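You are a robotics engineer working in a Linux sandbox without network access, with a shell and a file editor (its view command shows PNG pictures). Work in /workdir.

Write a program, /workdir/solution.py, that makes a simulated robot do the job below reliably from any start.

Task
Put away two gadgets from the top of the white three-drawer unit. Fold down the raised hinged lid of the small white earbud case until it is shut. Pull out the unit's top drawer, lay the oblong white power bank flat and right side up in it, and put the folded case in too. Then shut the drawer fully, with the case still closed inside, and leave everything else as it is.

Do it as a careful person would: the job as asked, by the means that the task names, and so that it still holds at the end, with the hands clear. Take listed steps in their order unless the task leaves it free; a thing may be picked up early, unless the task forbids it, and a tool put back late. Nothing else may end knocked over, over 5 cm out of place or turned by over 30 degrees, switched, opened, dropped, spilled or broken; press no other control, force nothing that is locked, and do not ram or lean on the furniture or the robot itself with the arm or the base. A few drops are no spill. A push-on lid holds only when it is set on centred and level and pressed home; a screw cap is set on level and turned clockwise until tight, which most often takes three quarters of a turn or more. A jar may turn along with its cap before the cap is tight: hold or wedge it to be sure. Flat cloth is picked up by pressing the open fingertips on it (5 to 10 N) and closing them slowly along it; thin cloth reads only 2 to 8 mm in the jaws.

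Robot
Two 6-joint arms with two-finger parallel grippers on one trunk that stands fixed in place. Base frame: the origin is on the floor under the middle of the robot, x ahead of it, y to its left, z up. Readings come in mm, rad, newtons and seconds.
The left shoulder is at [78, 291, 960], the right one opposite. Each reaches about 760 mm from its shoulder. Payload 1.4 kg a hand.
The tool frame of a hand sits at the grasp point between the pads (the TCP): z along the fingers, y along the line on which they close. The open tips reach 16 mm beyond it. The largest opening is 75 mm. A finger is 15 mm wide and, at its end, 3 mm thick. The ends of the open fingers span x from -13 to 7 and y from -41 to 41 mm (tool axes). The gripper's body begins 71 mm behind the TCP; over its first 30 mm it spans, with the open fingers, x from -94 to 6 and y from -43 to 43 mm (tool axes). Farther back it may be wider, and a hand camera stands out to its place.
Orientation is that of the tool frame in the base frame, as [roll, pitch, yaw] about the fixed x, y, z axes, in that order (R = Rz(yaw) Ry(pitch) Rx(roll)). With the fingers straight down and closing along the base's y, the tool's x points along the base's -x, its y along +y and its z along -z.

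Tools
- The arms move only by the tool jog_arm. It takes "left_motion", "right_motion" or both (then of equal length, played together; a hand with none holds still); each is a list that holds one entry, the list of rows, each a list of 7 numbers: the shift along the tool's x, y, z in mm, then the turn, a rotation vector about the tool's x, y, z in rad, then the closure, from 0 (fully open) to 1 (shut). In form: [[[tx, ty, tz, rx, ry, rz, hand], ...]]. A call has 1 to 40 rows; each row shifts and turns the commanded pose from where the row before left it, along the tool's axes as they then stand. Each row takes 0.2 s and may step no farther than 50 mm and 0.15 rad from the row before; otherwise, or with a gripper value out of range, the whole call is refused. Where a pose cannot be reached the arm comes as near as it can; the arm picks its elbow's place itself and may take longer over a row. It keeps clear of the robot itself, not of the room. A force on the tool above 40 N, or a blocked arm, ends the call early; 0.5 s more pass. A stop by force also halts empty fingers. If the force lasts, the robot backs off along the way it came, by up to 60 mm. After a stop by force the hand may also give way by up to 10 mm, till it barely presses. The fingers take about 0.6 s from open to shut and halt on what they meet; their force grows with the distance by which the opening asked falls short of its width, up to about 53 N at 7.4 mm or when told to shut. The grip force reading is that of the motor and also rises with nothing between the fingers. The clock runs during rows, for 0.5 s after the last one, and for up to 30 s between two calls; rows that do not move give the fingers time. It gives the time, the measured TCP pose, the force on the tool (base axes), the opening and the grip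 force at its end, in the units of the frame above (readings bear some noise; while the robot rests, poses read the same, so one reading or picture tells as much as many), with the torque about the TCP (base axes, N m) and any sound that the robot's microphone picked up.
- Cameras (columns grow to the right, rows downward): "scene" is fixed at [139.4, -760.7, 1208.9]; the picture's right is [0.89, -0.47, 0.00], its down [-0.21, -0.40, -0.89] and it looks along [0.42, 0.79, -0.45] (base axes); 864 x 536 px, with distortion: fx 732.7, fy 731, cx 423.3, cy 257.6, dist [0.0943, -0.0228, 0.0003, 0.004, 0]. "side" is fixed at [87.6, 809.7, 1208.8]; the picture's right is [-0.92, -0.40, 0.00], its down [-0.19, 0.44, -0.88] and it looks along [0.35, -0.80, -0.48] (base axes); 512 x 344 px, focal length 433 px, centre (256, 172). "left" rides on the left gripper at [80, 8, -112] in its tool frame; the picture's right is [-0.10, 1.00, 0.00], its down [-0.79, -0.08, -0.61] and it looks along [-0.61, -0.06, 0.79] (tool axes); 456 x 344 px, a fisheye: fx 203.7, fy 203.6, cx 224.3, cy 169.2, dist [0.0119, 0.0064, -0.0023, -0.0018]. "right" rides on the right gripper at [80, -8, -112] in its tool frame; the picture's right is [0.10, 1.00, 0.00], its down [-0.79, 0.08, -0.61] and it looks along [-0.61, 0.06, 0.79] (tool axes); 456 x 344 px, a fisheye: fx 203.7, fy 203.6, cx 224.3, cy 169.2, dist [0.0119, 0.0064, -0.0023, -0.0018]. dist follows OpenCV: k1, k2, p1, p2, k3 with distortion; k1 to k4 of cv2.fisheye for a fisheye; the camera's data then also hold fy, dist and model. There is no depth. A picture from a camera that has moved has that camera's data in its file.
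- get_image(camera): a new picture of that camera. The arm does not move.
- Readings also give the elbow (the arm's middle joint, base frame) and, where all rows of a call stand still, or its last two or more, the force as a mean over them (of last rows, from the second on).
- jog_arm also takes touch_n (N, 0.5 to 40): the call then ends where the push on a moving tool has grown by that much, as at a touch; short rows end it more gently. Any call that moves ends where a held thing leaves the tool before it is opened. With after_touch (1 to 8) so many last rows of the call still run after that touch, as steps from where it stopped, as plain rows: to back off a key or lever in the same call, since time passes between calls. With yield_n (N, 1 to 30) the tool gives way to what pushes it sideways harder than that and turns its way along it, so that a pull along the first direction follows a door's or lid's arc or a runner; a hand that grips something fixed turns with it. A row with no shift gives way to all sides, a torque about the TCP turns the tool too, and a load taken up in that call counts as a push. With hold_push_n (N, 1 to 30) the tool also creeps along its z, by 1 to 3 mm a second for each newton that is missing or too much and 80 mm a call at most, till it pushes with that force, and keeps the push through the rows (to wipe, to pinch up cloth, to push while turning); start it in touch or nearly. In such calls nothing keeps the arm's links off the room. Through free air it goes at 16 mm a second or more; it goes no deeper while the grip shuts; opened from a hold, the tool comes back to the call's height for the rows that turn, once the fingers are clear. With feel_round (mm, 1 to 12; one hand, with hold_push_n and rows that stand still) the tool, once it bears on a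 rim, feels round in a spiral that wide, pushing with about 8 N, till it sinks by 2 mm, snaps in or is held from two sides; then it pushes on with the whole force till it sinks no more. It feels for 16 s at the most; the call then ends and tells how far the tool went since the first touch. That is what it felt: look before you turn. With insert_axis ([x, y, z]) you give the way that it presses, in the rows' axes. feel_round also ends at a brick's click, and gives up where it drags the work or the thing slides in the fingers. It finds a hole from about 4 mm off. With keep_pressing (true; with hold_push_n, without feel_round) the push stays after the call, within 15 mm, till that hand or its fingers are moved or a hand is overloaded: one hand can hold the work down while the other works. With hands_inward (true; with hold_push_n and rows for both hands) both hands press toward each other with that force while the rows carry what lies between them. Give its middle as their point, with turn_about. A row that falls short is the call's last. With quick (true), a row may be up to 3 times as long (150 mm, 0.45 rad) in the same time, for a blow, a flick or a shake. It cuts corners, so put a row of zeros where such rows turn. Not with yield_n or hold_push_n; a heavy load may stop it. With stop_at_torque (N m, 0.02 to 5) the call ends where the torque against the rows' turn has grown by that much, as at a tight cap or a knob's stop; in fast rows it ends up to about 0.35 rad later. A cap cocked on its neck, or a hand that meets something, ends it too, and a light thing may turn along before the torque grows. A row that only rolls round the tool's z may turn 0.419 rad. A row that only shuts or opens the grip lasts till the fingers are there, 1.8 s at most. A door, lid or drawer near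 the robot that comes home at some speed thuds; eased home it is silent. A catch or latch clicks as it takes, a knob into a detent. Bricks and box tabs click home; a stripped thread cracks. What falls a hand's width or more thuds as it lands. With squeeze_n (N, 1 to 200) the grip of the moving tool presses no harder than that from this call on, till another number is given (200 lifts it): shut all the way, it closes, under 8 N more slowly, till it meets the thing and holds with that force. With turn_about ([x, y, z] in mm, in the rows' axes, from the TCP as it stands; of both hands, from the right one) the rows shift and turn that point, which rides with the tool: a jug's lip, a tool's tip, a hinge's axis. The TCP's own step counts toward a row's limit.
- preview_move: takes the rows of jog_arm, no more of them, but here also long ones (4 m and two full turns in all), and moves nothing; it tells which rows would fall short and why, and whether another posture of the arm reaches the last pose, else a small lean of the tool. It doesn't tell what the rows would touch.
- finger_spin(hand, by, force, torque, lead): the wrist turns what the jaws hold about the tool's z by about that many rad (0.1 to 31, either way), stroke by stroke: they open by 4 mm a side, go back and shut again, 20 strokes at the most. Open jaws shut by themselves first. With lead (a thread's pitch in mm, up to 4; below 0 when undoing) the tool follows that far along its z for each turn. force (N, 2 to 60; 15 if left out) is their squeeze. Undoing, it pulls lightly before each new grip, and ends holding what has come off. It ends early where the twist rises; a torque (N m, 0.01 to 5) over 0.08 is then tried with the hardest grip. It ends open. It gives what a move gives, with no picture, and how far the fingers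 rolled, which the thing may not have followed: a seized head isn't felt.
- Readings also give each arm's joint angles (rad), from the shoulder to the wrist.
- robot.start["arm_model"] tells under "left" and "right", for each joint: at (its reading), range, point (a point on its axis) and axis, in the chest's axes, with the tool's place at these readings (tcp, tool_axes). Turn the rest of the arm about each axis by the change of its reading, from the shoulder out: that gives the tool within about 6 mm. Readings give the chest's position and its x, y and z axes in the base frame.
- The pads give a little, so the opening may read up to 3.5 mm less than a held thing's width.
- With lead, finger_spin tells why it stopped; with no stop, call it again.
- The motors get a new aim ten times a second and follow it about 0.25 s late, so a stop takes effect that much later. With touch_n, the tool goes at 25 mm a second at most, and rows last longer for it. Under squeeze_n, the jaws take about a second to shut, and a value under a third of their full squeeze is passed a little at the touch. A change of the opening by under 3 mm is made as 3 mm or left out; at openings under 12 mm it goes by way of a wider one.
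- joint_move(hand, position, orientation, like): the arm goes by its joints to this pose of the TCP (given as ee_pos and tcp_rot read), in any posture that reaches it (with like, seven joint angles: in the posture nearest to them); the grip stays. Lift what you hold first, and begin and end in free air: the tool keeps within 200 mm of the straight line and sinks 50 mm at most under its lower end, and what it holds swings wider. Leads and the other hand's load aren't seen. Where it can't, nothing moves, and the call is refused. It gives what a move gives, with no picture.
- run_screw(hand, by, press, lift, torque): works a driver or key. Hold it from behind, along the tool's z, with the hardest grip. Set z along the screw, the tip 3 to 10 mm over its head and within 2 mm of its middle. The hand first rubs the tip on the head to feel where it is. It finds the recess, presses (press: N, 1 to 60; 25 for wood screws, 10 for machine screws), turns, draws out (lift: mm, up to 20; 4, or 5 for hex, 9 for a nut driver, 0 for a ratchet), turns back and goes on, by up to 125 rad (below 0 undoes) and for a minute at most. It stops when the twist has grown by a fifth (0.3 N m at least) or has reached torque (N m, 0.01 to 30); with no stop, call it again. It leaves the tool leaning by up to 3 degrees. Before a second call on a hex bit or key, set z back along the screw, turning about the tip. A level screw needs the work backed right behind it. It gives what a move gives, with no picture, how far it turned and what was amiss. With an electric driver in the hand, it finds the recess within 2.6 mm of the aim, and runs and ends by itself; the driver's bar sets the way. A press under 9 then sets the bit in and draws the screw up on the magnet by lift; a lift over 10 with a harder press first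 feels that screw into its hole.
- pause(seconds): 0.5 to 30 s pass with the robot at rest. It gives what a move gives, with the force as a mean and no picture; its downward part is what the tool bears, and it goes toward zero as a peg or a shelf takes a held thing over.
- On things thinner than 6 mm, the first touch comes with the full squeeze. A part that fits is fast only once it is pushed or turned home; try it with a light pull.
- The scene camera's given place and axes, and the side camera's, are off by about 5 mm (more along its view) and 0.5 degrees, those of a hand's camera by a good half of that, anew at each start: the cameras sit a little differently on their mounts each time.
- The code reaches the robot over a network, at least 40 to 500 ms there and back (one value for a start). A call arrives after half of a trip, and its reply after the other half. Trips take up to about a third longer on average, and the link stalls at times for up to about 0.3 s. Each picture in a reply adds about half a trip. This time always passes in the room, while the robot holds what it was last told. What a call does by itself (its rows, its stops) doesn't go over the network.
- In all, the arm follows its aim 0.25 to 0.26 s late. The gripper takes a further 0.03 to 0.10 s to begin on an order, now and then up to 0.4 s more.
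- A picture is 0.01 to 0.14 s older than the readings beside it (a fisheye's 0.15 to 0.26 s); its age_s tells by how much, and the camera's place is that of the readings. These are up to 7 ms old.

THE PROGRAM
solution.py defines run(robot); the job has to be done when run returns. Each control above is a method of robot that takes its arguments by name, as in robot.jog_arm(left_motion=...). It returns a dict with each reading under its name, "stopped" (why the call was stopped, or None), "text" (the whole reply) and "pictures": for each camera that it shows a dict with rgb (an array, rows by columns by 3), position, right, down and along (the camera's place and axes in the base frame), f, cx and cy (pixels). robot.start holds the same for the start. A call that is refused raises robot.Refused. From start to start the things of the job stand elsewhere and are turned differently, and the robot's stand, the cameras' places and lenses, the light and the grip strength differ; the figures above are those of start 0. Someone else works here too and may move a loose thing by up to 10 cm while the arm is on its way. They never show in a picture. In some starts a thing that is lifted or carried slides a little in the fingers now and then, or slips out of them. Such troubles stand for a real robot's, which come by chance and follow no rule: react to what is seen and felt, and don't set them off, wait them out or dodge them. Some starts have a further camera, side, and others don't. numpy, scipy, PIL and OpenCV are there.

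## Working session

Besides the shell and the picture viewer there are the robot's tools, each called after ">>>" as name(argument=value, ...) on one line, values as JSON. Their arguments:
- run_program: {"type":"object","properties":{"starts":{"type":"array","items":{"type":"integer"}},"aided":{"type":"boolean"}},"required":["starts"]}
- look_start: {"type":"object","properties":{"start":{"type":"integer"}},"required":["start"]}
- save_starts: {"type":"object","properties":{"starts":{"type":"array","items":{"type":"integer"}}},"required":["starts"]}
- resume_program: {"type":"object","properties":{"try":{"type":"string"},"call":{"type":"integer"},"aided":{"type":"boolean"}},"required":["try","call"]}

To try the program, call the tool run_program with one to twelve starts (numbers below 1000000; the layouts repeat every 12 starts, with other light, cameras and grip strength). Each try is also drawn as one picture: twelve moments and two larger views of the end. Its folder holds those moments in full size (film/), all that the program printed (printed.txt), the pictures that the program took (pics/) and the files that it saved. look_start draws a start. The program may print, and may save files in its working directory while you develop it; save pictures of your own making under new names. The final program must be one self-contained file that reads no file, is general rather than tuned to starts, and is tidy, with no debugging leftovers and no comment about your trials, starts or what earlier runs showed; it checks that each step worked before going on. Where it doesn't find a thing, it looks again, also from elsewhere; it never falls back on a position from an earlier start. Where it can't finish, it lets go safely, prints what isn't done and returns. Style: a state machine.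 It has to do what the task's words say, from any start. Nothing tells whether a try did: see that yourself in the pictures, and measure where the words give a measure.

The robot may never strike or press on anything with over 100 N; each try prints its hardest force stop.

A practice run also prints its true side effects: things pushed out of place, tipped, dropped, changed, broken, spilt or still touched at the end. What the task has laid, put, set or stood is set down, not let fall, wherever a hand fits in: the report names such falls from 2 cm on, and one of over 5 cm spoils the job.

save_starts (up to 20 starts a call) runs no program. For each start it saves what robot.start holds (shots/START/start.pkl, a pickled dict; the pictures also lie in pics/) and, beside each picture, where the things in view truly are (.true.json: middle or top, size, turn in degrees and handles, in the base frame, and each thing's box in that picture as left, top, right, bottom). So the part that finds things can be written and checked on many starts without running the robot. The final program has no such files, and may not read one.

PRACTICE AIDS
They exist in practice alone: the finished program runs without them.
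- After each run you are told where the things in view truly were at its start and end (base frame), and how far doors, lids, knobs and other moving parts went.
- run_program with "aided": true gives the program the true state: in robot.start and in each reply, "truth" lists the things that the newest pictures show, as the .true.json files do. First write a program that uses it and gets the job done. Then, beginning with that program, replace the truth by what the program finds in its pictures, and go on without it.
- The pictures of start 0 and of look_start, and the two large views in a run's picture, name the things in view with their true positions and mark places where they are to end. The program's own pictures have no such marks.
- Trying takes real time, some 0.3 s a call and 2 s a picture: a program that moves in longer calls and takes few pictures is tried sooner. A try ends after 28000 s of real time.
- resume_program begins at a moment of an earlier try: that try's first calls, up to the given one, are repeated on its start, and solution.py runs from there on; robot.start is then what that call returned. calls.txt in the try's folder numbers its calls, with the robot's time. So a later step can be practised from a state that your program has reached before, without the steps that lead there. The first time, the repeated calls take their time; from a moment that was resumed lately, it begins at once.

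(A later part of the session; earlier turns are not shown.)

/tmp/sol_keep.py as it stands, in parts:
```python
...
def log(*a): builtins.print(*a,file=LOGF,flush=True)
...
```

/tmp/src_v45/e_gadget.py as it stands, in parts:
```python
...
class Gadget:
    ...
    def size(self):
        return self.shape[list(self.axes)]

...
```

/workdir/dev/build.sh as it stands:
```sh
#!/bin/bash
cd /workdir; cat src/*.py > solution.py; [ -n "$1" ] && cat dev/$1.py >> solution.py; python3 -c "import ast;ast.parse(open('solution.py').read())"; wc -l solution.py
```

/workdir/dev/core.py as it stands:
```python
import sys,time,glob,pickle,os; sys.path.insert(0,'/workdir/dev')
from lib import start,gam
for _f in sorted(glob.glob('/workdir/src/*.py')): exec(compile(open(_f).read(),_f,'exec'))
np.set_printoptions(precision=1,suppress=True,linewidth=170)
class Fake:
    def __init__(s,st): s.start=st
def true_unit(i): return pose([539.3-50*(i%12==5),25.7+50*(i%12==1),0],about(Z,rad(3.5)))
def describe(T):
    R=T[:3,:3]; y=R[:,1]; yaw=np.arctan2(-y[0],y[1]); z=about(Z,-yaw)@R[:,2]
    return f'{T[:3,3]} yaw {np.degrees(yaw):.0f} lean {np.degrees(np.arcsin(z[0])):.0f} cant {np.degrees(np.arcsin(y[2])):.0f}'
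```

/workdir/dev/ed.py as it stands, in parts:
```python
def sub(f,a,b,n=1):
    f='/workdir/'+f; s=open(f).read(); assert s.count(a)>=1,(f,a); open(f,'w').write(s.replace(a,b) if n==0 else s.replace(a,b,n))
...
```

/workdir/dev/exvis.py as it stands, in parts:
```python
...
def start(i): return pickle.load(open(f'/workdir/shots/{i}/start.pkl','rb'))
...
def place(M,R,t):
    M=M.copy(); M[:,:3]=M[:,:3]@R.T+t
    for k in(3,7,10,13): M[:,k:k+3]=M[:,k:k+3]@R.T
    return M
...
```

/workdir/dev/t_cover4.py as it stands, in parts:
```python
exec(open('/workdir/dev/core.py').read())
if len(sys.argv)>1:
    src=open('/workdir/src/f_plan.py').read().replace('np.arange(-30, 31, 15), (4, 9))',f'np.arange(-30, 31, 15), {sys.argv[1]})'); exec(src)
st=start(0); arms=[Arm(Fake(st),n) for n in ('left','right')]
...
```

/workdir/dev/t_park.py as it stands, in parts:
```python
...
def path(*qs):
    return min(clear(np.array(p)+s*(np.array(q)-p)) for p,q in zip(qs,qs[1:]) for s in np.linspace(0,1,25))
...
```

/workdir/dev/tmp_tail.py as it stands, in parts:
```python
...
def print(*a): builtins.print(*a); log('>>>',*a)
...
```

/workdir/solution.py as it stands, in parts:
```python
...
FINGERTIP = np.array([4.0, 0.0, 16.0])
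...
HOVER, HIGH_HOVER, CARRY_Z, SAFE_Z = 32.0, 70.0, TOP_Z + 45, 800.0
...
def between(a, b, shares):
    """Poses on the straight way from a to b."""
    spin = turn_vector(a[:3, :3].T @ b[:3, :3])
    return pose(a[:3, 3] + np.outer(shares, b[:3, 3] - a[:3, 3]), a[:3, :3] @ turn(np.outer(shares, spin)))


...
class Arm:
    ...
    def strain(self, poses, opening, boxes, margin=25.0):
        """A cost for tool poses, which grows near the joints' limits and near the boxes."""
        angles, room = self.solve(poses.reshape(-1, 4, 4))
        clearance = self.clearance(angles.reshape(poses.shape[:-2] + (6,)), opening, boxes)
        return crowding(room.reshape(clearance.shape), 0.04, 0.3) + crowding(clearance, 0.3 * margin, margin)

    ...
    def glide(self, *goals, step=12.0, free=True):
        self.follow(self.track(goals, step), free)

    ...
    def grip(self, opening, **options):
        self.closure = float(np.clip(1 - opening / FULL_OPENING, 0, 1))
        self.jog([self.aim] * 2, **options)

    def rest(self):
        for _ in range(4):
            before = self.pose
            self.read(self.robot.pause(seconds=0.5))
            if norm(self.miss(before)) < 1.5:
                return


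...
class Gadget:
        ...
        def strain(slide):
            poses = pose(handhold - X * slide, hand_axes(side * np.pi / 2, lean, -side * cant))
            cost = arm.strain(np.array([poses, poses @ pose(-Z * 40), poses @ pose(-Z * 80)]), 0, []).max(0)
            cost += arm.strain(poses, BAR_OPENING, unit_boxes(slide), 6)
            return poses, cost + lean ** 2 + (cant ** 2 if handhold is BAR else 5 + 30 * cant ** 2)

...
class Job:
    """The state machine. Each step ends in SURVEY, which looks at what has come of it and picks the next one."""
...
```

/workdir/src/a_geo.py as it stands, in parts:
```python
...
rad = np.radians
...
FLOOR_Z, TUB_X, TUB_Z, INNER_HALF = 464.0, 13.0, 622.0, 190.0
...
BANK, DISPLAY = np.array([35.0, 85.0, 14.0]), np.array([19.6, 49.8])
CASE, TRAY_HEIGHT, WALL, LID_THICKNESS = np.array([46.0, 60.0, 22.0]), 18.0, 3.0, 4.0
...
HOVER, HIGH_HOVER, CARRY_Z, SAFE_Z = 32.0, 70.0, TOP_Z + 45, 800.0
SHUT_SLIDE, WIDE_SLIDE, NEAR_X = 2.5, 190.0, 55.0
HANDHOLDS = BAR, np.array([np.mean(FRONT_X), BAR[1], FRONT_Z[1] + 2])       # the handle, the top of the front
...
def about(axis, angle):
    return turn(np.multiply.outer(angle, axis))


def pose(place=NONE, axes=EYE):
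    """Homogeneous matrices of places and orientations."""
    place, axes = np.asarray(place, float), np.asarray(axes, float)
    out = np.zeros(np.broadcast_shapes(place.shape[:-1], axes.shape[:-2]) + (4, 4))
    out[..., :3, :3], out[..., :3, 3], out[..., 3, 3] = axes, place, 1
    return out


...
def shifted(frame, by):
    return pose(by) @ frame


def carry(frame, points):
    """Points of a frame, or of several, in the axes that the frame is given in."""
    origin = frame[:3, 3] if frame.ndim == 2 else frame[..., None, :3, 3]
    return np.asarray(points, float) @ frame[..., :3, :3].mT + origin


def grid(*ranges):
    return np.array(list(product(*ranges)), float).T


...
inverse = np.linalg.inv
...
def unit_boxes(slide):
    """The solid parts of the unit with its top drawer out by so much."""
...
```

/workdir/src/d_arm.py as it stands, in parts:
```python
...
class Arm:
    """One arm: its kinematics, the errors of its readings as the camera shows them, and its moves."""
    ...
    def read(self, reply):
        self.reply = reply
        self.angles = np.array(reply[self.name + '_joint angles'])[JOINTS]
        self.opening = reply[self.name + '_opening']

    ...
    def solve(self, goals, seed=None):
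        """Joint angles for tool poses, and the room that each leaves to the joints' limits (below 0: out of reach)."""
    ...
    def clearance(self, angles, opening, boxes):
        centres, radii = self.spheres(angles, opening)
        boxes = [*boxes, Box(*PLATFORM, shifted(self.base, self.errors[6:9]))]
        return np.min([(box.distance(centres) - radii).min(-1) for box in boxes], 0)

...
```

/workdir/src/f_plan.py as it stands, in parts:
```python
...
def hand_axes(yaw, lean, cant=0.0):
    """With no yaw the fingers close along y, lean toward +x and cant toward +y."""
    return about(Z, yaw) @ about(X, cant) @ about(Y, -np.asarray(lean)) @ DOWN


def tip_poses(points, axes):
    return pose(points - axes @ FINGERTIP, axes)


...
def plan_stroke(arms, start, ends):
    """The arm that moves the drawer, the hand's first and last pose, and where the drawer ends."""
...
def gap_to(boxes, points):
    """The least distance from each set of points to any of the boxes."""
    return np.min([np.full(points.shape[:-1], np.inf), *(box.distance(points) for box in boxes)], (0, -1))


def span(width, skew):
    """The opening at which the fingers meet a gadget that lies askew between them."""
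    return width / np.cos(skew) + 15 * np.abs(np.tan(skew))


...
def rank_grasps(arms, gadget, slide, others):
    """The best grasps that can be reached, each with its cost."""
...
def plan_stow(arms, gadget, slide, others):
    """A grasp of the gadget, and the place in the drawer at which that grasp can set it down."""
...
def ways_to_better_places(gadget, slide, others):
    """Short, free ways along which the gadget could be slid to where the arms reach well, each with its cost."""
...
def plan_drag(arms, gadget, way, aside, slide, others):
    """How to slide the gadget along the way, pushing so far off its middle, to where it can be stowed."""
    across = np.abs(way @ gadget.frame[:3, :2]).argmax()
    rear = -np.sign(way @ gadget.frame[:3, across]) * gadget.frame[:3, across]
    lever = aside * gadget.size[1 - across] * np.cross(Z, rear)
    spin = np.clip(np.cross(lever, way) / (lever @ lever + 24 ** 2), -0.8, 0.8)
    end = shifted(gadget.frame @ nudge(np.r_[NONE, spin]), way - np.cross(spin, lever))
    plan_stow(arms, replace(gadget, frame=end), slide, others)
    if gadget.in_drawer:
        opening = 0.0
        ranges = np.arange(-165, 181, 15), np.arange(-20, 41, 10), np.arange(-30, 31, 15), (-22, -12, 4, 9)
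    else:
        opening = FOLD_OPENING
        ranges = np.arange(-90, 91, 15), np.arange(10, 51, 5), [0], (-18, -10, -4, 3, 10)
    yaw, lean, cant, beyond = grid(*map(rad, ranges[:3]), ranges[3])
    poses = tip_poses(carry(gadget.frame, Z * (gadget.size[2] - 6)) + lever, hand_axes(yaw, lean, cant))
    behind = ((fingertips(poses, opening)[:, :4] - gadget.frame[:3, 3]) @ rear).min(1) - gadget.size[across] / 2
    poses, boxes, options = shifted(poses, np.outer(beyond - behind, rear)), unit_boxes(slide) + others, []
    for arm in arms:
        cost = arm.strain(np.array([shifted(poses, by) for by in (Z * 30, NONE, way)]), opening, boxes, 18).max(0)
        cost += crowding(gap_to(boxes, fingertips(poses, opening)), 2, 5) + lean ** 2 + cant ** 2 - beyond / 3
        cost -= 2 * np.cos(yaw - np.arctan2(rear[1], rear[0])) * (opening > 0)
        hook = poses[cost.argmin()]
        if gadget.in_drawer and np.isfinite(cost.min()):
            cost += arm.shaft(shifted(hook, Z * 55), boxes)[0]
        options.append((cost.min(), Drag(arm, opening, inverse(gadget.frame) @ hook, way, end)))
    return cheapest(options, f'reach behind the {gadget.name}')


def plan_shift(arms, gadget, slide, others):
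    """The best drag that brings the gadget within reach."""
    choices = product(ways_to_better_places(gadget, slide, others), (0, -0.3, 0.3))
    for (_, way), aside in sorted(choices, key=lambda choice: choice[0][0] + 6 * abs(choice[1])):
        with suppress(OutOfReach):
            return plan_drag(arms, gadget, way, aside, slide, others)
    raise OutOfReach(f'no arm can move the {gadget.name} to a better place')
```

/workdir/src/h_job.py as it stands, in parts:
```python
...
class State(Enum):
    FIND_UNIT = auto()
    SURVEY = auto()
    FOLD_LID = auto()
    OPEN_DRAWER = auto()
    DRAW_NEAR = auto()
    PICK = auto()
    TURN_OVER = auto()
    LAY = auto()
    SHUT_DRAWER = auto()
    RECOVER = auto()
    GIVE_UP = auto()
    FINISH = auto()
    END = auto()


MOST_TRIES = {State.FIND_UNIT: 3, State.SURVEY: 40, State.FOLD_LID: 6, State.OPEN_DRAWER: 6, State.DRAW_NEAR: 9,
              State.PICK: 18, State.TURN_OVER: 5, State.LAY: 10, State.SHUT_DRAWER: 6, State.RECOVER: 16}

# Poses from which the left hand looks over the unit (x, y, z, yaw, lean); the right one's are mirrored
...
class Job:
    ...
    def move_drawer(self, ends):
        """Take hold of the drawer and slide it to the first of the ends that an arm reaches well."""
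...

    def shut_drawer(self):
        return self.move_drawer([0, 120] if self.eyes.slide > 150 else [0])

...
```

```bash
cd /workdir && cat > dev/t_corner.py <<'EOF'
exec(open('/workdir/dev/core.py').read())
st=start(0); arms=[Arm(Fake(st),n) for n in ('left','right')]
for a in arms: a.base=inverse(true_unit(0))
case=Gadget('case',CASE,pose((47,-70,700))); others=[case.box]
slide=204
F=inverse(true_unit(0))@pose((719,-117,464),about(Z,rad(-49+90))); F=shifted(F,-X*slide)
g=Gadget('bank',BANK,F,fallen=True); print(F[:3,3],np.degrees(g.yaw)); print(carry(F,g.corners)[[0,4,12,16]])
# best clearance of any hand pose whose fingertips are on the bank, without margins
boxes=unit_boxes(slide)
for arm in arms:
  for al in (0,0.15,0.3,0.42):
    best=[]
    for quarter in (1,3):
        skew,lean,cant=grid(rad(np.arange(-42,43,6)),rad(np.arange(-30,56,5)),rad(np.arange(-30,31,10)))
        opening=np.minimum(np.maximum(span(35,skew)+18,35+28),75)
        pts=np.outer(np.ones_like(skew),[0,al*85,3])
        P=F@tip_poses(pts,hand_axes(quarter*np.pi/2+skew,lean,cant))
        ang,room=arm.solve(P); cl=arm.clearance(ang,opening,boxes+others)
        for name,ok in (('nocant',(room>0.04)&(cant==0)),('cant',room>0.04)):
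            c=np.where(ok,cl,-99); k=c.argmax(); best.append((name,quarter,round(c[k]),int(np.degrees(skew[k]).round()),int(np.degrees(lean[k]).round()),int(np.degrees(cant[k]).round()),round(room[k],2)))
    print(arm.name,al,[b for b in best if b[2]>-99])
t=time.time(); print(len(rank_grasps(arms,g,slide,others)), ways_to_better_places(g,slide,others)[:4])
for s in (204,215,230,240):
    g.frame=shifted(F,-X*(s-slide))
    try: gr,f=plan_stow(arms,g,s,others); print(s,'stow',describe(g.frame@gr.approach))
    except OutOfReach as e:
        try: d=plan_shift(arms,g,s,others); print(s,'drag',d.way)
        except OutOfReach as e: print(s,e)
EOF
time python3 dev/t_corner.py
```

```text
[ -33.3 -153.4  464. ] 37.49999999999999
[[ -21.4 -197.8  464. ]
 [ -73.1 -130.3  464. ]
 [   6.4 -176.5  464. ]
 [ -45.3 -109.   464. ]]
left 0 []
left 0.15 []
left 0.3 [('nocant', 3, -9, -6, 55, 0, np.float64(0.04)), ('cant', 3, 6, -30, 50, 20, np.float64(0.05))]
left 0.42 [('nocant', 3, 4, 0, 50, 0, np.float64(0.12)), ('cant', 3, 19, -18, 45, 10, np.float64(0.05))]
right 0 [('nocant', 1, 17, 6, -30, 0, np.float64(0.07)), ('cant', 1, 17, 6, -30, 0, np.float64(0.07)), ('nocant', 3, 3, 0, 50, 0, np.float64(0.07)), ('cant', 3, 5, 12, 50, -10, np.float64(0.06))]
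right 0.15 [('nocant', 1, 20, 12, -25, 0, np.float64(0.16)), ('cant', 1, 20, 18, -25, 10, np.float64(0.05)), ('nocant', 3, 5, 0, 45, 0, np.float64(0.12)), ('cant', 3, 11, -24, 45, 20, np.float64(0.04))]
right 0.3 [('nocant', 1, 20, 6, -25, 0, np.float64(0.13)), ('cant', 1, 20, 6, -25, 0, np.float64(0.13)), ('nocant', 3, 15, 0, 45, 0, np.float64(0.12)), ('cant', 3, 15, 0, 45, 0, np.float64(0.12))]
right 0.42 [('nocant', 1, 16, 6, -20, 0, np.float64(0.18)), ('cant', 1, 16, 6, -20, 0, np.float64(0.18)), ('nocant', 3, 15, 0, 40, 0, np.float64(0.16)), ('cant', 3, 17, -18, 40, 10, np.float64(0.09))]
0 [(np.float64(1.907221676359425), array([-88.7, 153.4,  -0. ])), (np.float64(2.080520772569705), array([-88.7, 128.4,  -0. ])), (np.float64(2.1096854123632345), array([-68.7, 153.4,  -0. ])), (np.float64(2.1680262945267494), array([-68.7, 128.4,  -0. ]))]
204 no arm can move the bank to a better place
215 stow [ -58.1 -137.2  479.8] yaw 134 lean -25 cant 0
230 stow [ -73.2 -138.4  480.7] yaw 140 lean -20 cant 0
240 stow [ -83.2 -138.4  480.7] yaw 140 lean -20 cant 0
real	1m18.296s
user	1m17.033s
sys	0m1.400s
```

```bash
cd /workdir && cat > dev/t_cover5.py <<'EOF'
exec(open('/workdir/dev/core.py').read())
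part=int(sys.argv[1])
st=start(0); arms=[Arm(Fake(st),n) for n in ('left','right')]
for a in arms: a.base=inverse(true_unit(0))
case=Gadget('case',CASE,pose((47,-70,700))); bank=Gadget('bank',BANK,pose((-100,-96,464),about(Z,rad(15))))
rng=np.random.default_rng(5); k=0; slide=208; out=[]
while k<120:
    isbank=k%4<2
    # landing spots scattered round the places where the gadgets are lowered; walls stop them
    c=np.array([-100,-96]) if isbank else np.array([-90,15])
    p=c+rng.normal(0,60,2); g=Gadget('g',BANK if isbank else CASE,pose((*p,464),about(Z,rng.uniform(0,3.14))),fallen=True)
    q=carry(g.frame,g.corners)
    g.frame=shifted(g.frame,[max(0,TUB_X-slide+1-q[:,0].min()),max(0,-189-q[:,1].min())-max(0,q[:,1].max()-189),0])
    others=[case.box] if isbank else [bank.box]
    if gap_to(others,carry(g.frame,g.corners))<1: continue
    k+=1
    if k%2!=part: continue
    t=time.time()
    try: plan_stow(arms,g,slide,others); r='stow'
    except OutOfReach:
        try: plan_shift(arms,g,slide,others); r='drag'
        except OutOfReach: r='none'
    out.append((isbank,g.frame,r))
    if r!='stow': print('CB'[isbank],g.frame[:2,3],round(np.degrees(g.yaw)),r,round(time.time()-t),flush=True)
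pickle.dump(out,open(f'/tmp/cov5_{part}.pkl','wb')); print(Counter((b,r) for b,_,r in out))
if part==0:
    for lay in (0,1,5):
        for a in arms: a.base=inverse(true_unit(lay))
        for end in (240,235,230,220):
            try: a,f,l,e=plan_stroke(arms,206,[end]); print(lay,end,a.name,describe(l))
            except OutOfReach: print(lay,end,'no')
EOF
export OMP_NUM_THREADS=1 OPENBLAS_NUM_THREADS=1; (timeout 560 python3 dev/t_cover5.py 0 > /tmp/c0.txt 2>&1 & timeout 560 python3 dev/t_cover5.py 1 > /tmp/c1.txt 2>&1; wait); cat /tmp/c0.txt /tmp/c1.txt
```

```text
B [-74.8 -27.8] 69 drag 4
C [-147.5  111. ] 162 drag 17
B [-137.8 -125.3] 100 drag 4
B [-151.3  -94.8] 91 drag 12
C [-157.7   31.3] 144 drag 24
B [-150.2 -148.2] 130 none 58
C [-158.2   40.3] 100 drag 63
B [-119.3  -96.4] 76 drag 3
C [-158.2  -95.2] 34 none 22
C [24.1 43.7] 19 none 84
C [ 22.5 -57.9] 143 none 71
C [-37.9  42.7] 9 drag 4
B [ -57.4 -151.1] 75 none 61
C [-24.4 -48.5] 157 drag 4
C [-144.8   28.1] 100 drag 14
B [ -92.9 -138.4] 88 drag 8
C [-148.4   69.5] 178 drag 4
C [-90.   86.3] 39 drag 3
B [-111.6  -19.8] 87 drag 3
B [-149.6 -118.4] 97 drag 12
B [-44.3 -16.1] 60 drag 3
B [-148.1 -169.5] 93 none 76
C [ 8.1 31.4] 42 none 54
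B [-151.1 -101. ] 89 drag 12
C [-156.6   85.2] 144 none 85
C [-160.9   59.3] 171 none 88
B [-49.3 -45.6] 40 drag 4
B [ -93.8 -147.9] 110 drag 12
C [-32.   -6.6] 128 drag 3
B [-148.8  -59.2] 57 drag 8
B [-121.1  -80.1] 73 drag 3
B [  4.  -75.1] 80 none 68
C [-25.9  -4.5] 120 drag 3
B [-118.4 -147.3] 133 drag 24
C [-86.7  58.3] 27 drag 3
B [  9.6 -58.6] 159 none 78
C [-42.4  52.8] 169 drag 3
```

```bash
cd /workdir && cat > dev/t_cover6.py <<'EOF'
exec(open('/workdir/dev/core.py').read())
st=start(0); arms=[Arm(Fake(st),n) for n in ('left','right')]
case=Gadget('case',CASE,pose((47,-70,700))); bank=Gadget('bank',BANK,pose((-100,-96,464),about(Z,rad(15))))
NONES=[('B',-33.3+-4,-153.4,37.5),('B',-150.2,-148.2,130),('C',-158.2,-95.2,34),('C',24.1,43.7,19),('C',22.5,-57.9,143),('B',-57.4,-151.1,75),('B',-148.1,-169.5,93),('C',8.1,31.4,42),('C',-156.6,85.2,144),('C',-160.9,59.3,171),('B',4,-75.1,80),('B',9.6,-58.6,159)]
if sys.argv[1]=='stroke':
    for lay in (0,1,5):
        for a in arms: a.base=inverse(true_unit(lay))
        for end in (240,235,230,220):
            try: a,f,l,e=plan_stroke(arms,206,[end]); print(lay,end,a.name,describe(l))
            except OutOfReach: print(lay,end,'no')
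for a in arms: a.base=inverse(true_unit(0))
if sys.argv[1]=='room':
  for kind,x,y,yaw in NONES:
    line=f'{kind} {x:.0f} {y:.0f} {yaw:.0f}:'
    for slide in (208,235):
        g=Gadget('g',BANK if kind=='B' else CASE,pose((x+208-slide,y,464),about(Z,rad(yaw)))); boxes=unit_boxes(slide)
        # closed fingertips on its top, in any orientation
        yw,lean,cant=grid(rad(np.arange(-165,181,15)),rad(np.arange(-40,61,10)),rad(np.arange(-40,41,10)))
        best=(-99,)
        for arm in arms:
            for al in (-0.3,0,0.3):
                P=tip_poses(np.tile(carry(g.frame,[0,al*g.size[1],g.size[2]]),(len(yw),1)),hand_axes(yw,lean,cant))
                ang,room=arm.solve(P); c=np.where(room>0.04,arm.clearance(ang,0,boxes),-99); k=c.argmax()
                best=max(best,(round(c[k]),int((c>6).sum()),arm.name[0],al,*np.degrees([yw[k],lean[k],cant[k]]).round().astype(int).tolist(),round(float(room[k]),2)))
        line+=f'  {slide} {best}'
    print(line,flush=True)
EOF
export OMP_NUM_THREADS=1 OPENBLAS_NUM_THREADS=1; (timeout 560 python3 dev/t_cover6.py stroke > /tmp/c0.txt 2>&1 & timeout 560 python3 dev/t_cover6.py room > /tmp/c1.txt 2>&1; wait); cat /tmp/c0.txt /tmp/c1.txt
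```

```text
0 240 left [-246.5   10.   649.4] yaw -90 lean 0 cant 0
0 235 left [-241.5   10.   649.4] yaw -90 lean 0 cant 0
0 230 left [-236.5   10.   649.4] yaw -90 lean 0 cant 0
0 220 left [-255.6   10.   584.6] yaw -90 lean -10 cant 15
1 240 left [-246.5   10.   649.4] yaw -90 lean 0 cant 0
1 235 left [-241.5   10.   649.4] yaw -90 lean 0 cant 0
1 230 left [-236.5   10.   649.4] yaw -90 lean 0 cant 0
1 220 left [-255.6   10.   584.6] yaw -90 lean -10 cant 15
5 240 left [-246.5   10.   649.4] yaw -90 lean -5 cant 0
5 235 left [-241.5   10.   649.4] yaw -90 lean 0 cant 0
5 230 left [-236.5   10.   649.4] yaw -90 lean 0 cant 0
5 220 left [-226.5   10.   649.4] yaw -90 lean 0 cant 0
B -37 -153 38:  208 (24, 17, 'l', 0.3, -135, 30, 40, 0.07)  235 (38, 55, 'l', 0.3, -105, 40, 20, 0.16)
B -150 -148 130:  208 (20, 7, 'l', -0.3, -75, 40, -10, 0.2)  235 (31, 16, 'l', -0.3, -90, 40, -10, 0.14)
C -158 -95 34:  208 (19, 9, 'l', 0, -90, 50, -20, 0.26)  235 (33, 18, 'l', -0.3, -90, 40, -20, 0.16)
C 24 44 19:  208 (30, 61, 'l', 0, 60, 40, -40, 0.24)  235 (44, 122, 'l', 0.3, -120, -20, 30, 0.26)
C 22 -58 143:  208 (32, 47, 'r', 0.3, -75, 40, 40, 0.05)  235 (43, 101, 'l', 0.3, -75, 40, 30, 0.24)
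B -57 -151 75:  208 (27, 14, 'l', 0.3, -105, 40, 20, 0.07)  235 (35, 34, 'l', 0.3, -120, 40, 20, 0.09)
B -148 -170 93:  208 (14, 1, 'l', -0.3, -75, 50, -10, 0.07)  235 (15, 5, 'l', -0.3, -90, 50, 0, 0.2)
C 8 31 42:  208 (34, 100, 'l', 0.3, -75, 10, 40, 0.26)  235 (47, 170, 'l', 0.3, -105, -10, 30, 0.29)
C -157 85 144:  208 (17, 6, 'r', 0, 90, 50, 20, 0.08)  235 (25, 13, 'r', 0, 90, 40, 20, 0.1)
C -161 59 171:  208 (22, 15, 'l', 0.3, 75, -20, 20, 0.26)  235 (33, 27, 'l', 0.3, 90, -10, 30, 0.05)
B 4 -75 80:  208 (40, 57, 'l', 0.3, -135, 0, 30, 0.12)  235 (42, 127, 'l', 0.3, -60, 30, 20, 0.15)
B 10 -59 159:  208 (30, 51, 'r', 0, -75, 30, 40, 0.16)  235 (40, 99, 'l', 0.3, -135, 0, 30, 0.06)
```

```bash
cd /workdir && cp -r src /tmp/src_v46 && cp solution.py /tmp/solution_v46.py && python3 - <<'EOF'
import sys; sys.path.insert(0,'/workdir/dev')
from ed import sub
sub('src/f_plan.py', """        opening = 0.0
        ranges = np.arange(-165, 181, 15), np.arange(-20, 41, 10), np.arange(-30, 31, 15), (-22, -12, 4, 9)
""", """        opening, on_top = 0.0, np.linspace(12 - gadget.size[across], -12, 3)
        ranges = np.arange(-165, 181, 15), np.arange(-20, 51, 10), np.arange(-30, 31, 10), (*on_top, 6)
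""")
sub('src/f_plan.py', """ + lean ** 2 + cant ** 2 - beyond / 3
        cost -= 2 * np.cos(yaw - np.arctan2(rear[1], rear[0])) * (opening > 0)
""", """ + lean ** 2 + cant ** 2
        cost -= np.maximum(beyond, -18) / 3 + 2 * np.cos(yaw - np.arctan2(rear[1], rear[0])) * (opening > 0)
""")
EOF
cat >> dev/t_cover6.py <<'EOF'
if sys.argv[1]=='plan':
  for kind,x,y,yaw in NONES[int(sys.argv[2])::2]:
    slide=int(sys.argv[3]); t=time.time()
    g=Gadget('g',BANK if kind=='B' else CASE,pose((x+208-slide,y,464),about(Z,rad(yaw))),fallen=True)
    others=[case.box] if kind=='B' else [shifted_box for shifted_box in [replace(bank,frame=shifted(bank.frame,X*(208-slide))).box]]
    try: gr,f=plan_stow(arms,g,slide,others); r='stow '+gr.arm.name+describe(g.frame@gr.approach)
    except OutOfReach:
        try: d=plan_shift(arms,g,slide,others); r=f'drag {d.arm.name} {d.way} {describe(g.frame@d.hook)} on {carry(d.hook,FINGERTIP)}'
        except OutOfReach: r='none'
    print(kind,x,y,yaw,r,round(time.time()-t),flush=True)
EOF
export OMP_NUM_THREADS=1 OPENBLAS_NUM_THREADS=1; (timeout 560 python3 dev/t_cover6.py plan 0 233 > /tmp/c0.txt 2>&1 & timeout 560 python3 dev/t_cover6.py plan 1 233 > /tmp/c1.txt 2>&1; wait); cat /tmp/c0.txt /tmp/c1.txt
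```

```text
B -37.3 -153.4 37.5 stow right[ -76.2 -138.4  480.7] yaw 140 lean -20 cant 0 1
C -158.2 -95.2 34 none 28
C 22.5 -57.9 143 drag right [-74.   57.9   0. ] [ 12.3 -77.  492.8] yaw -45 lean 40 cant 30 on [-31.5  -0.   16. ] 6
B -148.1 -169.5 93 drag left [ 36.6 169.5   0. ] [-171.  -156.4  485.1] yaw -90 lean 50 cant -10 on [ 3.4 -0.   8. ] 4
C -156.6 85.2 144 drag right [ 45.1 -35.2   0. ] [-172.9   73.6  494.6] yaw 90 lean 40 cant 10 on [-7.5  0.  16. ] 24
B 4 -75.1 80 stow right[-38.1 -73.  481.1] yaw -4 lean 45 cant 0 1
B -150.2 -148.2 130 drag left [78.7 98.2  0. ] [-156.5 -124.   486.8] yaw -75 lean 40 cant 0 on [ -0.  -26.8   8. ] 17
C 24.1 43.7 19 drag left [-95.6 -43.7   0. ] [ -4.6  44.8 494.2] yaw -75 lean 20 cant 30 on [ 5.  0. 16.] 5
B -57.4 -151.1 75 stow right[ -88.7 -145.   479.8] yaw 141 lean -25 cant 0 1
C 8.1 31.4 42 drag left [-59.6 -31.4   0. ] [  2.1  55.4 493. ] yaw -120 lean -10 cant 30 on [38.9  0.  16. ] 5
C -160.9 59.3 171 drag left [49.4 -9.3  0. ] [-193.3   66.7  494.2] yaw 75 lean -10 cant 20 on [14.2  0.  16. ] 5
B 9.6 -58.6 159 drag right [-61.1  33.6   0. ] [  4.8 -68.1 485. ] yaw 120 lean -10 cant -30 on [-32.2   0.    8. ] 5
```

```bash
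cd /workdir && python3 - <<'EOF'
import sys; sys.path.insert(0,'/workdir/dev')
from ed import sub
sub('src/a_geo.py', "SHUT_SLIDE, WIDE_SLIDE, NEAR_X = 2.5, 190.0, 55.0", "SHUT_SLIDE, WIDE_SLIDE, FULL_SLIDE, NEAR_X = 2.5, 190.0, 235.0, 55.0")
sub('src/h_job.py', "    OPEN_DRAWER = auto()\n", "    OPEN_DRAWER = auto()\n    OPEN_WIDER = auto()\n")
sub('src/h_job.py', """MOST_TRIES = {State.FIND_UNIT: 3, State.SURVEY: 40, State.FOLD_LID: 6, State.OPEN_DRAWER: 6, State.DRAW_NEAR: 9,
              State.PICK: 18, State.TURN_OVER: 5, State.LAY: 10, State.SHUT_DRAWER: 6, State.RECOVER: 16}
""", """MOST_TRIES = {State.FIND_UNIT: 3, State.SURVEY: 40, State.FOLD_LID: 6, State.OPEN_DRAWER: 6, State.OPEN_WIDER: 2,
              State.DRAW_NEAR: 9, State.PICK: 20, State.TURN_OVER: 5, State.LAY: 10, State.SHUT_DRAWER: 6,
              State.RECOVER: 16}
""")
sub('src/h_job.py', """    def shut_drawer(self):
""", '''    def open_wider(self):
        """Make room for the hand round a gadget that has fallen into the drawer."""
        return self.move_drawer([FULL_SLIDE])

    def shut_drawer(self):
''')
sub('src/h_job.py', """        except OutOfReach:
            return State.DRAW_NEAR
""", """        except OutOfReach:
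            cramped = gadget.in_drawer and self.eyes.slide < FULL_SLIDE - 12
            may_try = self.tries[State.OPEN_WIDER] < MOST_TRIES[State.OPEN_WIDER]
            return State.OPEN_WIDER if cramped and may_try else State.DRAW_NEAR
""")
EOF
cat dev/tail.py; cat dev/inj_fallen.py
```

```text
# ================= DEV HARNESS (logging only)
import pickle, time, traceback, builtins
np.set_printoptions(precision=1,suppress=True,linewidth=220)
LOGF=open('log.txt','w')
def log(*a): builtins.print(*a,file=LOGF,flush=True)
def print(*a): builtins.print(*a); log('>>>',*a)
class Rec:
    def __init__(s,r): s.r=r; s.start=r.start; s.Refused=r.Refused; s.log=[]; s.T={}; s.upd(r.start); s.t=0; s.U=None
    def upd(s,r):
        for o in r.get('truth',[]):
            if 'top' not in o: s.T[o['name']]=o
    def tru(s,g):
        if s.U is None:
            if 'white unit top drawer' not in s.T: return None
            h=s.T['white unit top drawer']; R=about(Z,rad(3.5)); s.U=pose(np.array(h['handles'][0])-R@(BAR-X*h['now']),R); s.U[2,3]=0
        o=s.T.get('white power bank' if g.shape is BANK else 'earbud case')
        return o and (carry(inverse(s.U),o['centre'])-Z*(7 if g.shape is BANK else 9),round(o['yaw']+86.5),o['tilt'],s.T.get('earbud case lid',{}).get('now') if g.shape is CASE else '')
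    def __getattr__(s,n):
        def f(**k):
            r=getattr(s.r,n)(**k); s.upd(r); s.t=r.get('t',s.t); s.log.append((n,k,{a:b for a,b in r.items() if a!='pictures'}))
            if any('reach' in x for x in r): log('   !! short',len(s.log),[r[x] for x in r if 'reach' in x])
            if r.get('heard') or r.get('stopped'): log('   !!',len(s.log),s.t,r.get('heard'),r.get('stopped'))
            return r
        return f
VIEWS=[]; FITS=[]
def wrap(cls,name,after):
    old=getattr(cls,name) if isinstance(cls,type) else cls[name]
    def new(*a,**k):
        pre=a[1].pose if name=='look' else None
        out=old(*a,**k); after(out,pre,*a,**k); return out
    if isinstance(cls,type): setattr(cls,name,staticmethod(new) if isinstance(cls.__dict__[name],staticmethod) else new)
    else: cls[name]=new
def describe(T):
    R=T[:3,:3]; y=R[:,1]; yaw=np.arctan2(-y[0],y[1]); z=about(Z,-yaw)@R[:,2]
    return f'{T[:3,3]} yaw {np.degrees(yaw):.0f} lean {np.degrees(np.arcsin(z[0])):.0f} cant {np.degrees(np.arcsin(y[2])):.0f}'
wrap(globals(),'fit_edges',lambda out,pre,*a,**k:FITS.append(out))
def _look(v,before,self,arm,*a,**k):
    d=inverse(before)@arm.pose; f=max([f for f in FITS if len(f.value)==16],key=lambda f:f.merit); del FITS[:]; R=self.robot
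    log(f' look#{len(R.log)} {arm.name} share {f.share:.2f} n {f.counts.sum():.0f} d',arm.pose[:3,3]-before[:3,3],np.degrees(turn_vector(d[:3,:3])),f'slide {self.slide:.1f} true',R.T.get('white unit top drawer',{}).get('now'))
    VIEWS.append(dict(call=len(R.log),cam=arm.name,pose=v.pose,lens=v.lens,slide=self.slide,mount=arm.mount,opening=arm.opening,truth=dict(R.T)))
wrap(Eyes,'look',_look)
def _lf(vs,pre,self):
    for n,v in zip(self.fixed,vs): VIEWS.append(dict(call=len(self.robot.log),cam=n,pose=v.pose,lens=v.lens,slide=self.slide,truth=dict(self.robot.T)))
wrap(Eyes,'look_fixed',_lf)
def _bel(ok,pre,g,S,least):
    ev,b=max(S,key=lambda s:s[0]); riv=max((m for m,o in S if o.unlike(b)),default=0)
    log(f'   {"seen" if ok else "UNSEEN"} {g.name[-4:]} {ev:.0f}/{riv:.0f}',b.frame[:3,3],round(np.degrees(b.yaw)),round(np.degrees(b.lid)),*(['down']*b.face_down+[b.size]*b.standing),'true',*(JOB.robot.tru(g) or ()))
wrap(Eyes,'believe',_bel)
def mark(tag,arm,goal=None):
    r=arm.reply; log(f'  {tag} #{len(arm.robot.log)} t={r["t"]}',*(['miss',arm.miss(goal)] if goal is not None else [carry(arm.pose,FINGERTIP)]),'F',r[arm.name+'_force'],'op',arm.opening,f'q3 {arm.angles[2]:.2f}')
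wrap(Arm,'enter',lambda o,p,arm,goal,*a:mark('entered',arm,goal))
wrap(Arm,'press',lambda o,p,arm,*a:mark(f'pressed {o}',arm))
wrap(Arm,'grip',lambda o,p,arm,op,**k:op==0 and mark('gripped',arm))
wrap(globals(),'plan_fold',lambda o,p,arms,case,b:log('  plan',o[0].name,describe(lid_stroke(case,o[1],[case.lid])[0])))
wrap(globals(),'plan_stroke',lambda o,*a:log('  plan',o[0].name,describe(o[1]),'->',describe(o[2]),o[3]))
wrap(globals(),'plan_stow',lambda o,p,arms,g,*a:log('  plan',o[0].arm.name,describe(g.frame@o[0].approach),'->',describe(o[1]@o[0].hold)))
wrap(globals(),'plan_shift',lambda o,p,arms,g,*a:log('  drag',o.arm.name,describe(g.frame@o.hook),'way',o.way,'end',o.end[:2,3],round(np.degrees(np.arctan2(o.end[1,0],o.end[0,0])))))
wrap(globals(),'plan_turn',lambda o,*a:log('  turn',*[describe(p) for p in o]))
def _hold(o,p,self,*a):
    arm=self.busy; F=arm.pose@inverse(self.grasp.hold); log('   held',F[:3,3],round(np.degrees(np.arctan2(F[1,0],F[0,0]))),'op',arm.opening,'true',*(self.robot.tru(self.gadget) or ()))
wrap(Job,'check_hold',_hold)
for _s in State:
    if _s is not State.END:
        def _mk(old,name):
            def new(self): log(name,f'#{len(self.robot.log)} t={self.robot.t}'); return old(self)
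            return new
        setattr(Job,_s.name.lower(),_mk(getattr(Job,_s.name.lower()),_s.name))
def run(robot):
    global JOB
    r=Rec(robot); resumed=robot.start['t']>1
    if resumed:
        st=dict(robot.start); st['pictures']={}
        for c in ('scene','left','right'): st['pictures'][c]=r.get_image(camera=c)['pictures'][c]
        r.start=st
    JOB=Job(r); r.tru(JOB.bank)
    if resumed:
        JOB.eyes.slide=r.T['white unit top drawer']['now']
        for a in JOB.arms: a.anchor(); log('anchored',a.angles-a.aim)
    try:
        if 'inject' in globals(): inject(JOB)
        JOB.run()
    except Exception: print(traceback.format_exc())
    finally: pickle.dump(dict(start=r.start,log=r.log,views=VIEWS,U=r.U),open('log.pkl','wb'))

def inject(job):
    job.case.lid=0; job.robot.get_image(camera='scene'); T=job.robot.T
    if T['earbud case']['centre'][2]<600: job.case.fallen=True; job.bank.laid=True
    else: job.bank.fallen=True
    def fu(views):
        job.robot.tru(job.bank)
        for a in job.arms: a.base=inverse(job.robot.U)
    job.eyes.find_unit=fu
```

```bash
cd /workdir && dev/build.sh tail && cat dev/inj_fallen.py >> solution.py
```

```text
1662 solution.py
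```

>>> resume_program(try="046_start8680", call=77, aided=true)

```text
start 8680: the program ran to its end; ended at 460 s after 163 calls; force stops 0; side effects: none; picture: runs/047_start8680/film.png
truly, at the start (base frame, mm): earbud case lid middle [619.0, -40.0, 741.0], turned to 100.0 degrees (shut 0.0, open 100.0); white unit top drawer middle [625.0, 31.0, 531.0], slid to 12.0 (shut 0.0, open 240.0); white power bank middle [600.0, 80.0, 707.0], turned -90.0 degrees; white unit top drawer top [688.0, 35.0, 464.0], turned -86.0 degrees; earbud case middle [590.0, -40.0, 709.0], turned -90.0 degrees; microphone arm lower link middle [671.0, -210.0, 990.0], turned to -0.0 degrees (shut -10.0, open 25.0)
truly, at the end (base frame, mm): earbud case lid middle [657.0, 49.0, 485.0], turned to -0.0 degrees (shut 0.0, open 100.0); white unit top drawer middle [637.0, 32.0, 531.0], slid to -0.0 (shut 0.0, open 240.0); white power bank middle [695.0, -86.0, 471.0], turned -56.0 degrees; white unit top drawer top [700.0, 36.0, 464.0], turned -86.0 degrees; earbud case middle [657.0, 49.0, 473.0], turned -11.0 degrees; microphone arm swivel middle [665.0, -209.0, 788.0], turned to 0.0 degrees (shut -50.0, open 35.0); microphone arm lower link middle [671.0, -210.0, 990.0], turned to -0.0 degrees (shut -10.0, open 25.0); headphone plug middle [734.0, -426.0, 765.0], turned -88.0 degrees
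truly, parts that move: earbud case lid turns from 0 (shut) to 100 (open) degrees: 100 at the start, -0 to 100 on the way, -0 at the end; white unit top drawer slides from 0 (shut) to 240 (open) mm: 12 at the start, -0 to 229.6 on the way, -0 at the end; microphone arm lower link turns from -10 (shut) to 25 (open) degrees: -0 at the start, -0 to -0 on the way, -0 at the end; microphone arm swivel turns from -50 (shut) to 35 (open) degrees: 0 at the start, 0 to 0 on the way, 0 at the end; audio interface dim key slides from 0 (shut) to 2 (open) mm: -0 at the start, -0 to -0 on the way, -0 at the end; audio interface low cut key slides from 0 (shut) to 2 (open) mm: -0 at the start, -0 to -0 on the way, -0 at the end; audio interface mute key slides from 0 (shut) to 2 (open) mm: -0 at the start, -0 to -0 on the way, -0 at the end; audio interface phantom key slides from 0 (shut) to 2 (open) mm: -0 at the start, -0 to -0 on the way, -0 at the end
```

```bash
cd /workdir && grep -v "^ look" runs/047_start8680/log.txt | cut -c1-190
```

```text
anchored [ 0.  0.  0.  0. -0.  0.]
anchored [0. 0. 0. 0. 0. 0.]
FIND_UNIT #6 t=148.5
SURVEY #9 t=158.6
   seen bank 18/9 [ -30.8 -152.1  463.6] 38 0 true [ -34.3 -152.8  464. ] 38 0 
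   UNSEEN case 17/6 [ 48.4 -68.6 700. ] -4 0 true [ 47.1 -67.7 700. ] -4 0 -0.0
   seen case 38/6 [ 49.2 -68.3 699.3] -4 0 true [ 47.1 -67.7 700. ] -4 0 -0.0
PICK #15 t=171.7
OPEN_WIDER #15 t=171.7
  plan left [-208.9   10.   649.4] yaw -90 lean 0 cant 0 -> [-241.5   10.   649.4] yaw -90 lean 0 cant 0 235.0
  entered #30 t=212.0 miss [ 0.6 -2.7  1.2] F [-2.1, 2.4, 1.6] op 24.8 q3 1.58
  gripped #31 t=214.3 [-210.6    9.5  634. ] F [0.1, 2.4, 1.0] op 10.9 q3 1.58
  pressed False #35 t=220.1 [-237.9    8.7  634.4] F [4.5, 0.2, -0.3] op 11.5 q3 1.70
SURVEY #41 t=227.4
   seen bank 22/3 [ -59.3 -154.2  463.6] 38 0 true [ -59.3 -153.3  464. ] 38 0 
   seen case 21/2 [ 49.6 -71.5 699.3] -5 0 true [ 47.1 -67.7 700. ] -4 0 -0.0
PICK #45 t=234.5
  plan right [ -73.5 -139.4  480.3] yaw 140 lean -20 cant -0 -> [-101.  -102.2  480.7] yaw 120 lean -20 cant 0
   seen bank 23/0 [ -62.9 -152.   462.8] 38 0 true [ -59.3 -153.3  464. ] 38 0 
   seen bank 20/4 [ -64.1 -154.7  462.6] 38 0 true [ -59.3 -153.3  464. ] 38 0 
  entered #59 t=266.0 miss [ 0.6 -0.5  1.6] F [-2.4, -2.5, 4.8] op 62.8 q3 1.17
  gripped #60 t=268.1 [ -68.  -144.8  468.1] F [-2.5, -1.2, 5.1] op 34.6 q3 1.16
LAY #60 t=268.1
   held [ -65.3 -156.4  488.5] 50 op 34.6 true [ -60.5 -156.2  487. ] 50 1 
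   held [ -92.3 -121.2  493.5] 30 op 34.6 true [ -86.6 -123.6  492. ] 30 1 
  pressed True #69 t=279.7 [ -95.9 -110.   467.7] F [-3.9, -4.2, 5.8] op 34.6 q3 0.68
SURVEY #74 t=288.9
   seen bank 24/0 [ -79.2 -120.2  463.5] 30 0 true [ -82.4 -120.8  464. ] 30 0 
   UNSEEN case 12/5 [ 48.  -70.  699.9] -5 0 true [ 47.1 -67.7 700. ] -4 0 -0.0
   UNSEEN case 12/7 [ 48.4 -70.  699.8] -5 0 true [ 47.1 -67.7 700. ] -4 0 -0.0
   seen case 33/0 [ 49.  -68.9 699.2] -4 0 true [ 47.1 -67.7 700. ] -4 0 -0.0
PICK #80 t=304.3
  plan right [ 46.  -68.7 717.6] yaw -4 lean 35 cant -0 -> [-115.9   17.   482.4] yaw 75 lean 35 cant 0
   seen case 25/0 [ 48.3 -68.2 699.5] -4 0 true [ 47.1 -67.7 700. ] -4 0 -0.0
   seen case 20/0 [ 46.9 -68.3 700.4] -4 0 true [ 47.1 -67.7 700. ] -4 0 -0.0
  entered #89 t=319.4 miss [-1.2  0.6  0.2] F [-7.3, -5.4, 1.8] op 74.5 q3 1.09
  gripped #90 t=321.0 [ 49.  -67.5 703. ] F [-4.9, -3.7, 1.3] op 59.5 q3 1.09
LAY #90 t=321.0
   held [ 39.9 -71.1 734.4] -4 op 59.5 true [ 39.9 -71.2 734. ] -4 2 -0.0
   held [-117.5   16.7  736.9] 75 op 59.7 true [-117.3   12.5  736. ] 74 3 -0.0
   held [-120.1   17.6  485.4] 75 op 59.7 true [-118.3   13.6  487. ] 76 3 0.0
  pressed True #102 t=342.0 [-112.2   23.1  466.8] F [-5.0, -2.7, 8.9] op 59.7 q3 1.20
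SURVEY #107 t=350.8
   seen bank 24/0 [ -80.3 -120.6  463.5] 30 0 true [ -82.4 -120.8  464. ] 30 0 
   seen case 21/0 [-109.6   16.   463.9] 76 0 true [-111.1   16.2  464. ] 76 0 -0.0
SHUT_DRAWER #110 t=355.6
  plan left [-237.2   10.   649.4] yaw -90 lean 0 cant 0 -> [-126.5   10.   649.4] yaw -90 lean 0 cant 0 120
  entered #122 t=384.6 miss [-0.2 -0.5  0.3] F [-2.1, 2.6, 2.9] op 22.9 q3 1.67
  gripped #123 t=386.4 [-237.3   11.3  633.3] F [-0.6, -0.6, 1.0] op 10.9 q3 1.67
SURVEY #130 t=397.2
SHUT_DRAWER #134 t=404.8
  plan left [-165.6   10.   584.6] yaw -90 lean 0 cant 20 -> [-35.6  10.  584.6] yaw -90 lean 0 cant 20 0
  entered #143 t=422.5 miss [ 0.1 -0.2  0.9] F [-1.6, 2.5, 2.6] op 24.3 q3 1.58
  gripped #144 t=424.5 [-159.8   11.7  570.6] F [1.2, -0.5, 1.9] op 9.4 q3 1.57
   !! 148 432.5 thud None
  pressed True #151 t=436.6 [-28.8  13.1 568.9] F [-12.9, 5.0, 8.8] op 9.4 q3 0.82
SURVEY #157 t=443.9
FINISH #161 t=452.8
```

```bash
cd /workdir && cat > dev/inj_drop3.py <<'EOF'

def inject(job):
    rng=np.random.default_rng(11+int(1000*sum(map(abs,job.robot.start['left_ee_pos']+job.robot.start['right_ee_pos']))))
    old=Job.check_hold; count=Counter()
    def new(self):
        count[self.gadget.name]+=1
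        old(self)
        if count[self.gadget.name]==1 and not self.gadget.in_drawer:
            a=self.grasp.arm; s=self.eyes.slide
            for _ in range(30):
                kind=rng.integers(3)
                x,y=[(rng.uniform(-s+50,-40),rng.choice([-140,140])),(-s+50,rng.uniform(-130,130)),(-32,rng.uniform(-130,130))][kind]
                F=self.place.copy(); F[:3,3]=x,y,CARRY_Z; goal=F@self.grasp.hold
                if np.isfinite(a.strain(between(a.pose,goal,[0.3,0.6,1]),60,unit_boxes(s)).max()): break
            a.glide(goal,step=15)
            log('INJECT drop',self.gadget.name,(a.pose@inverse(self.grasp.hold))[:3,3]); a.grip(self.grasp.width+4); a.rest(); a.grip(0)
    Job.check_hold=new
EOF
dev/build.sh tail && cat dev/inj_drop3.py >> solution.py
```

```text
1662 solution.py
```

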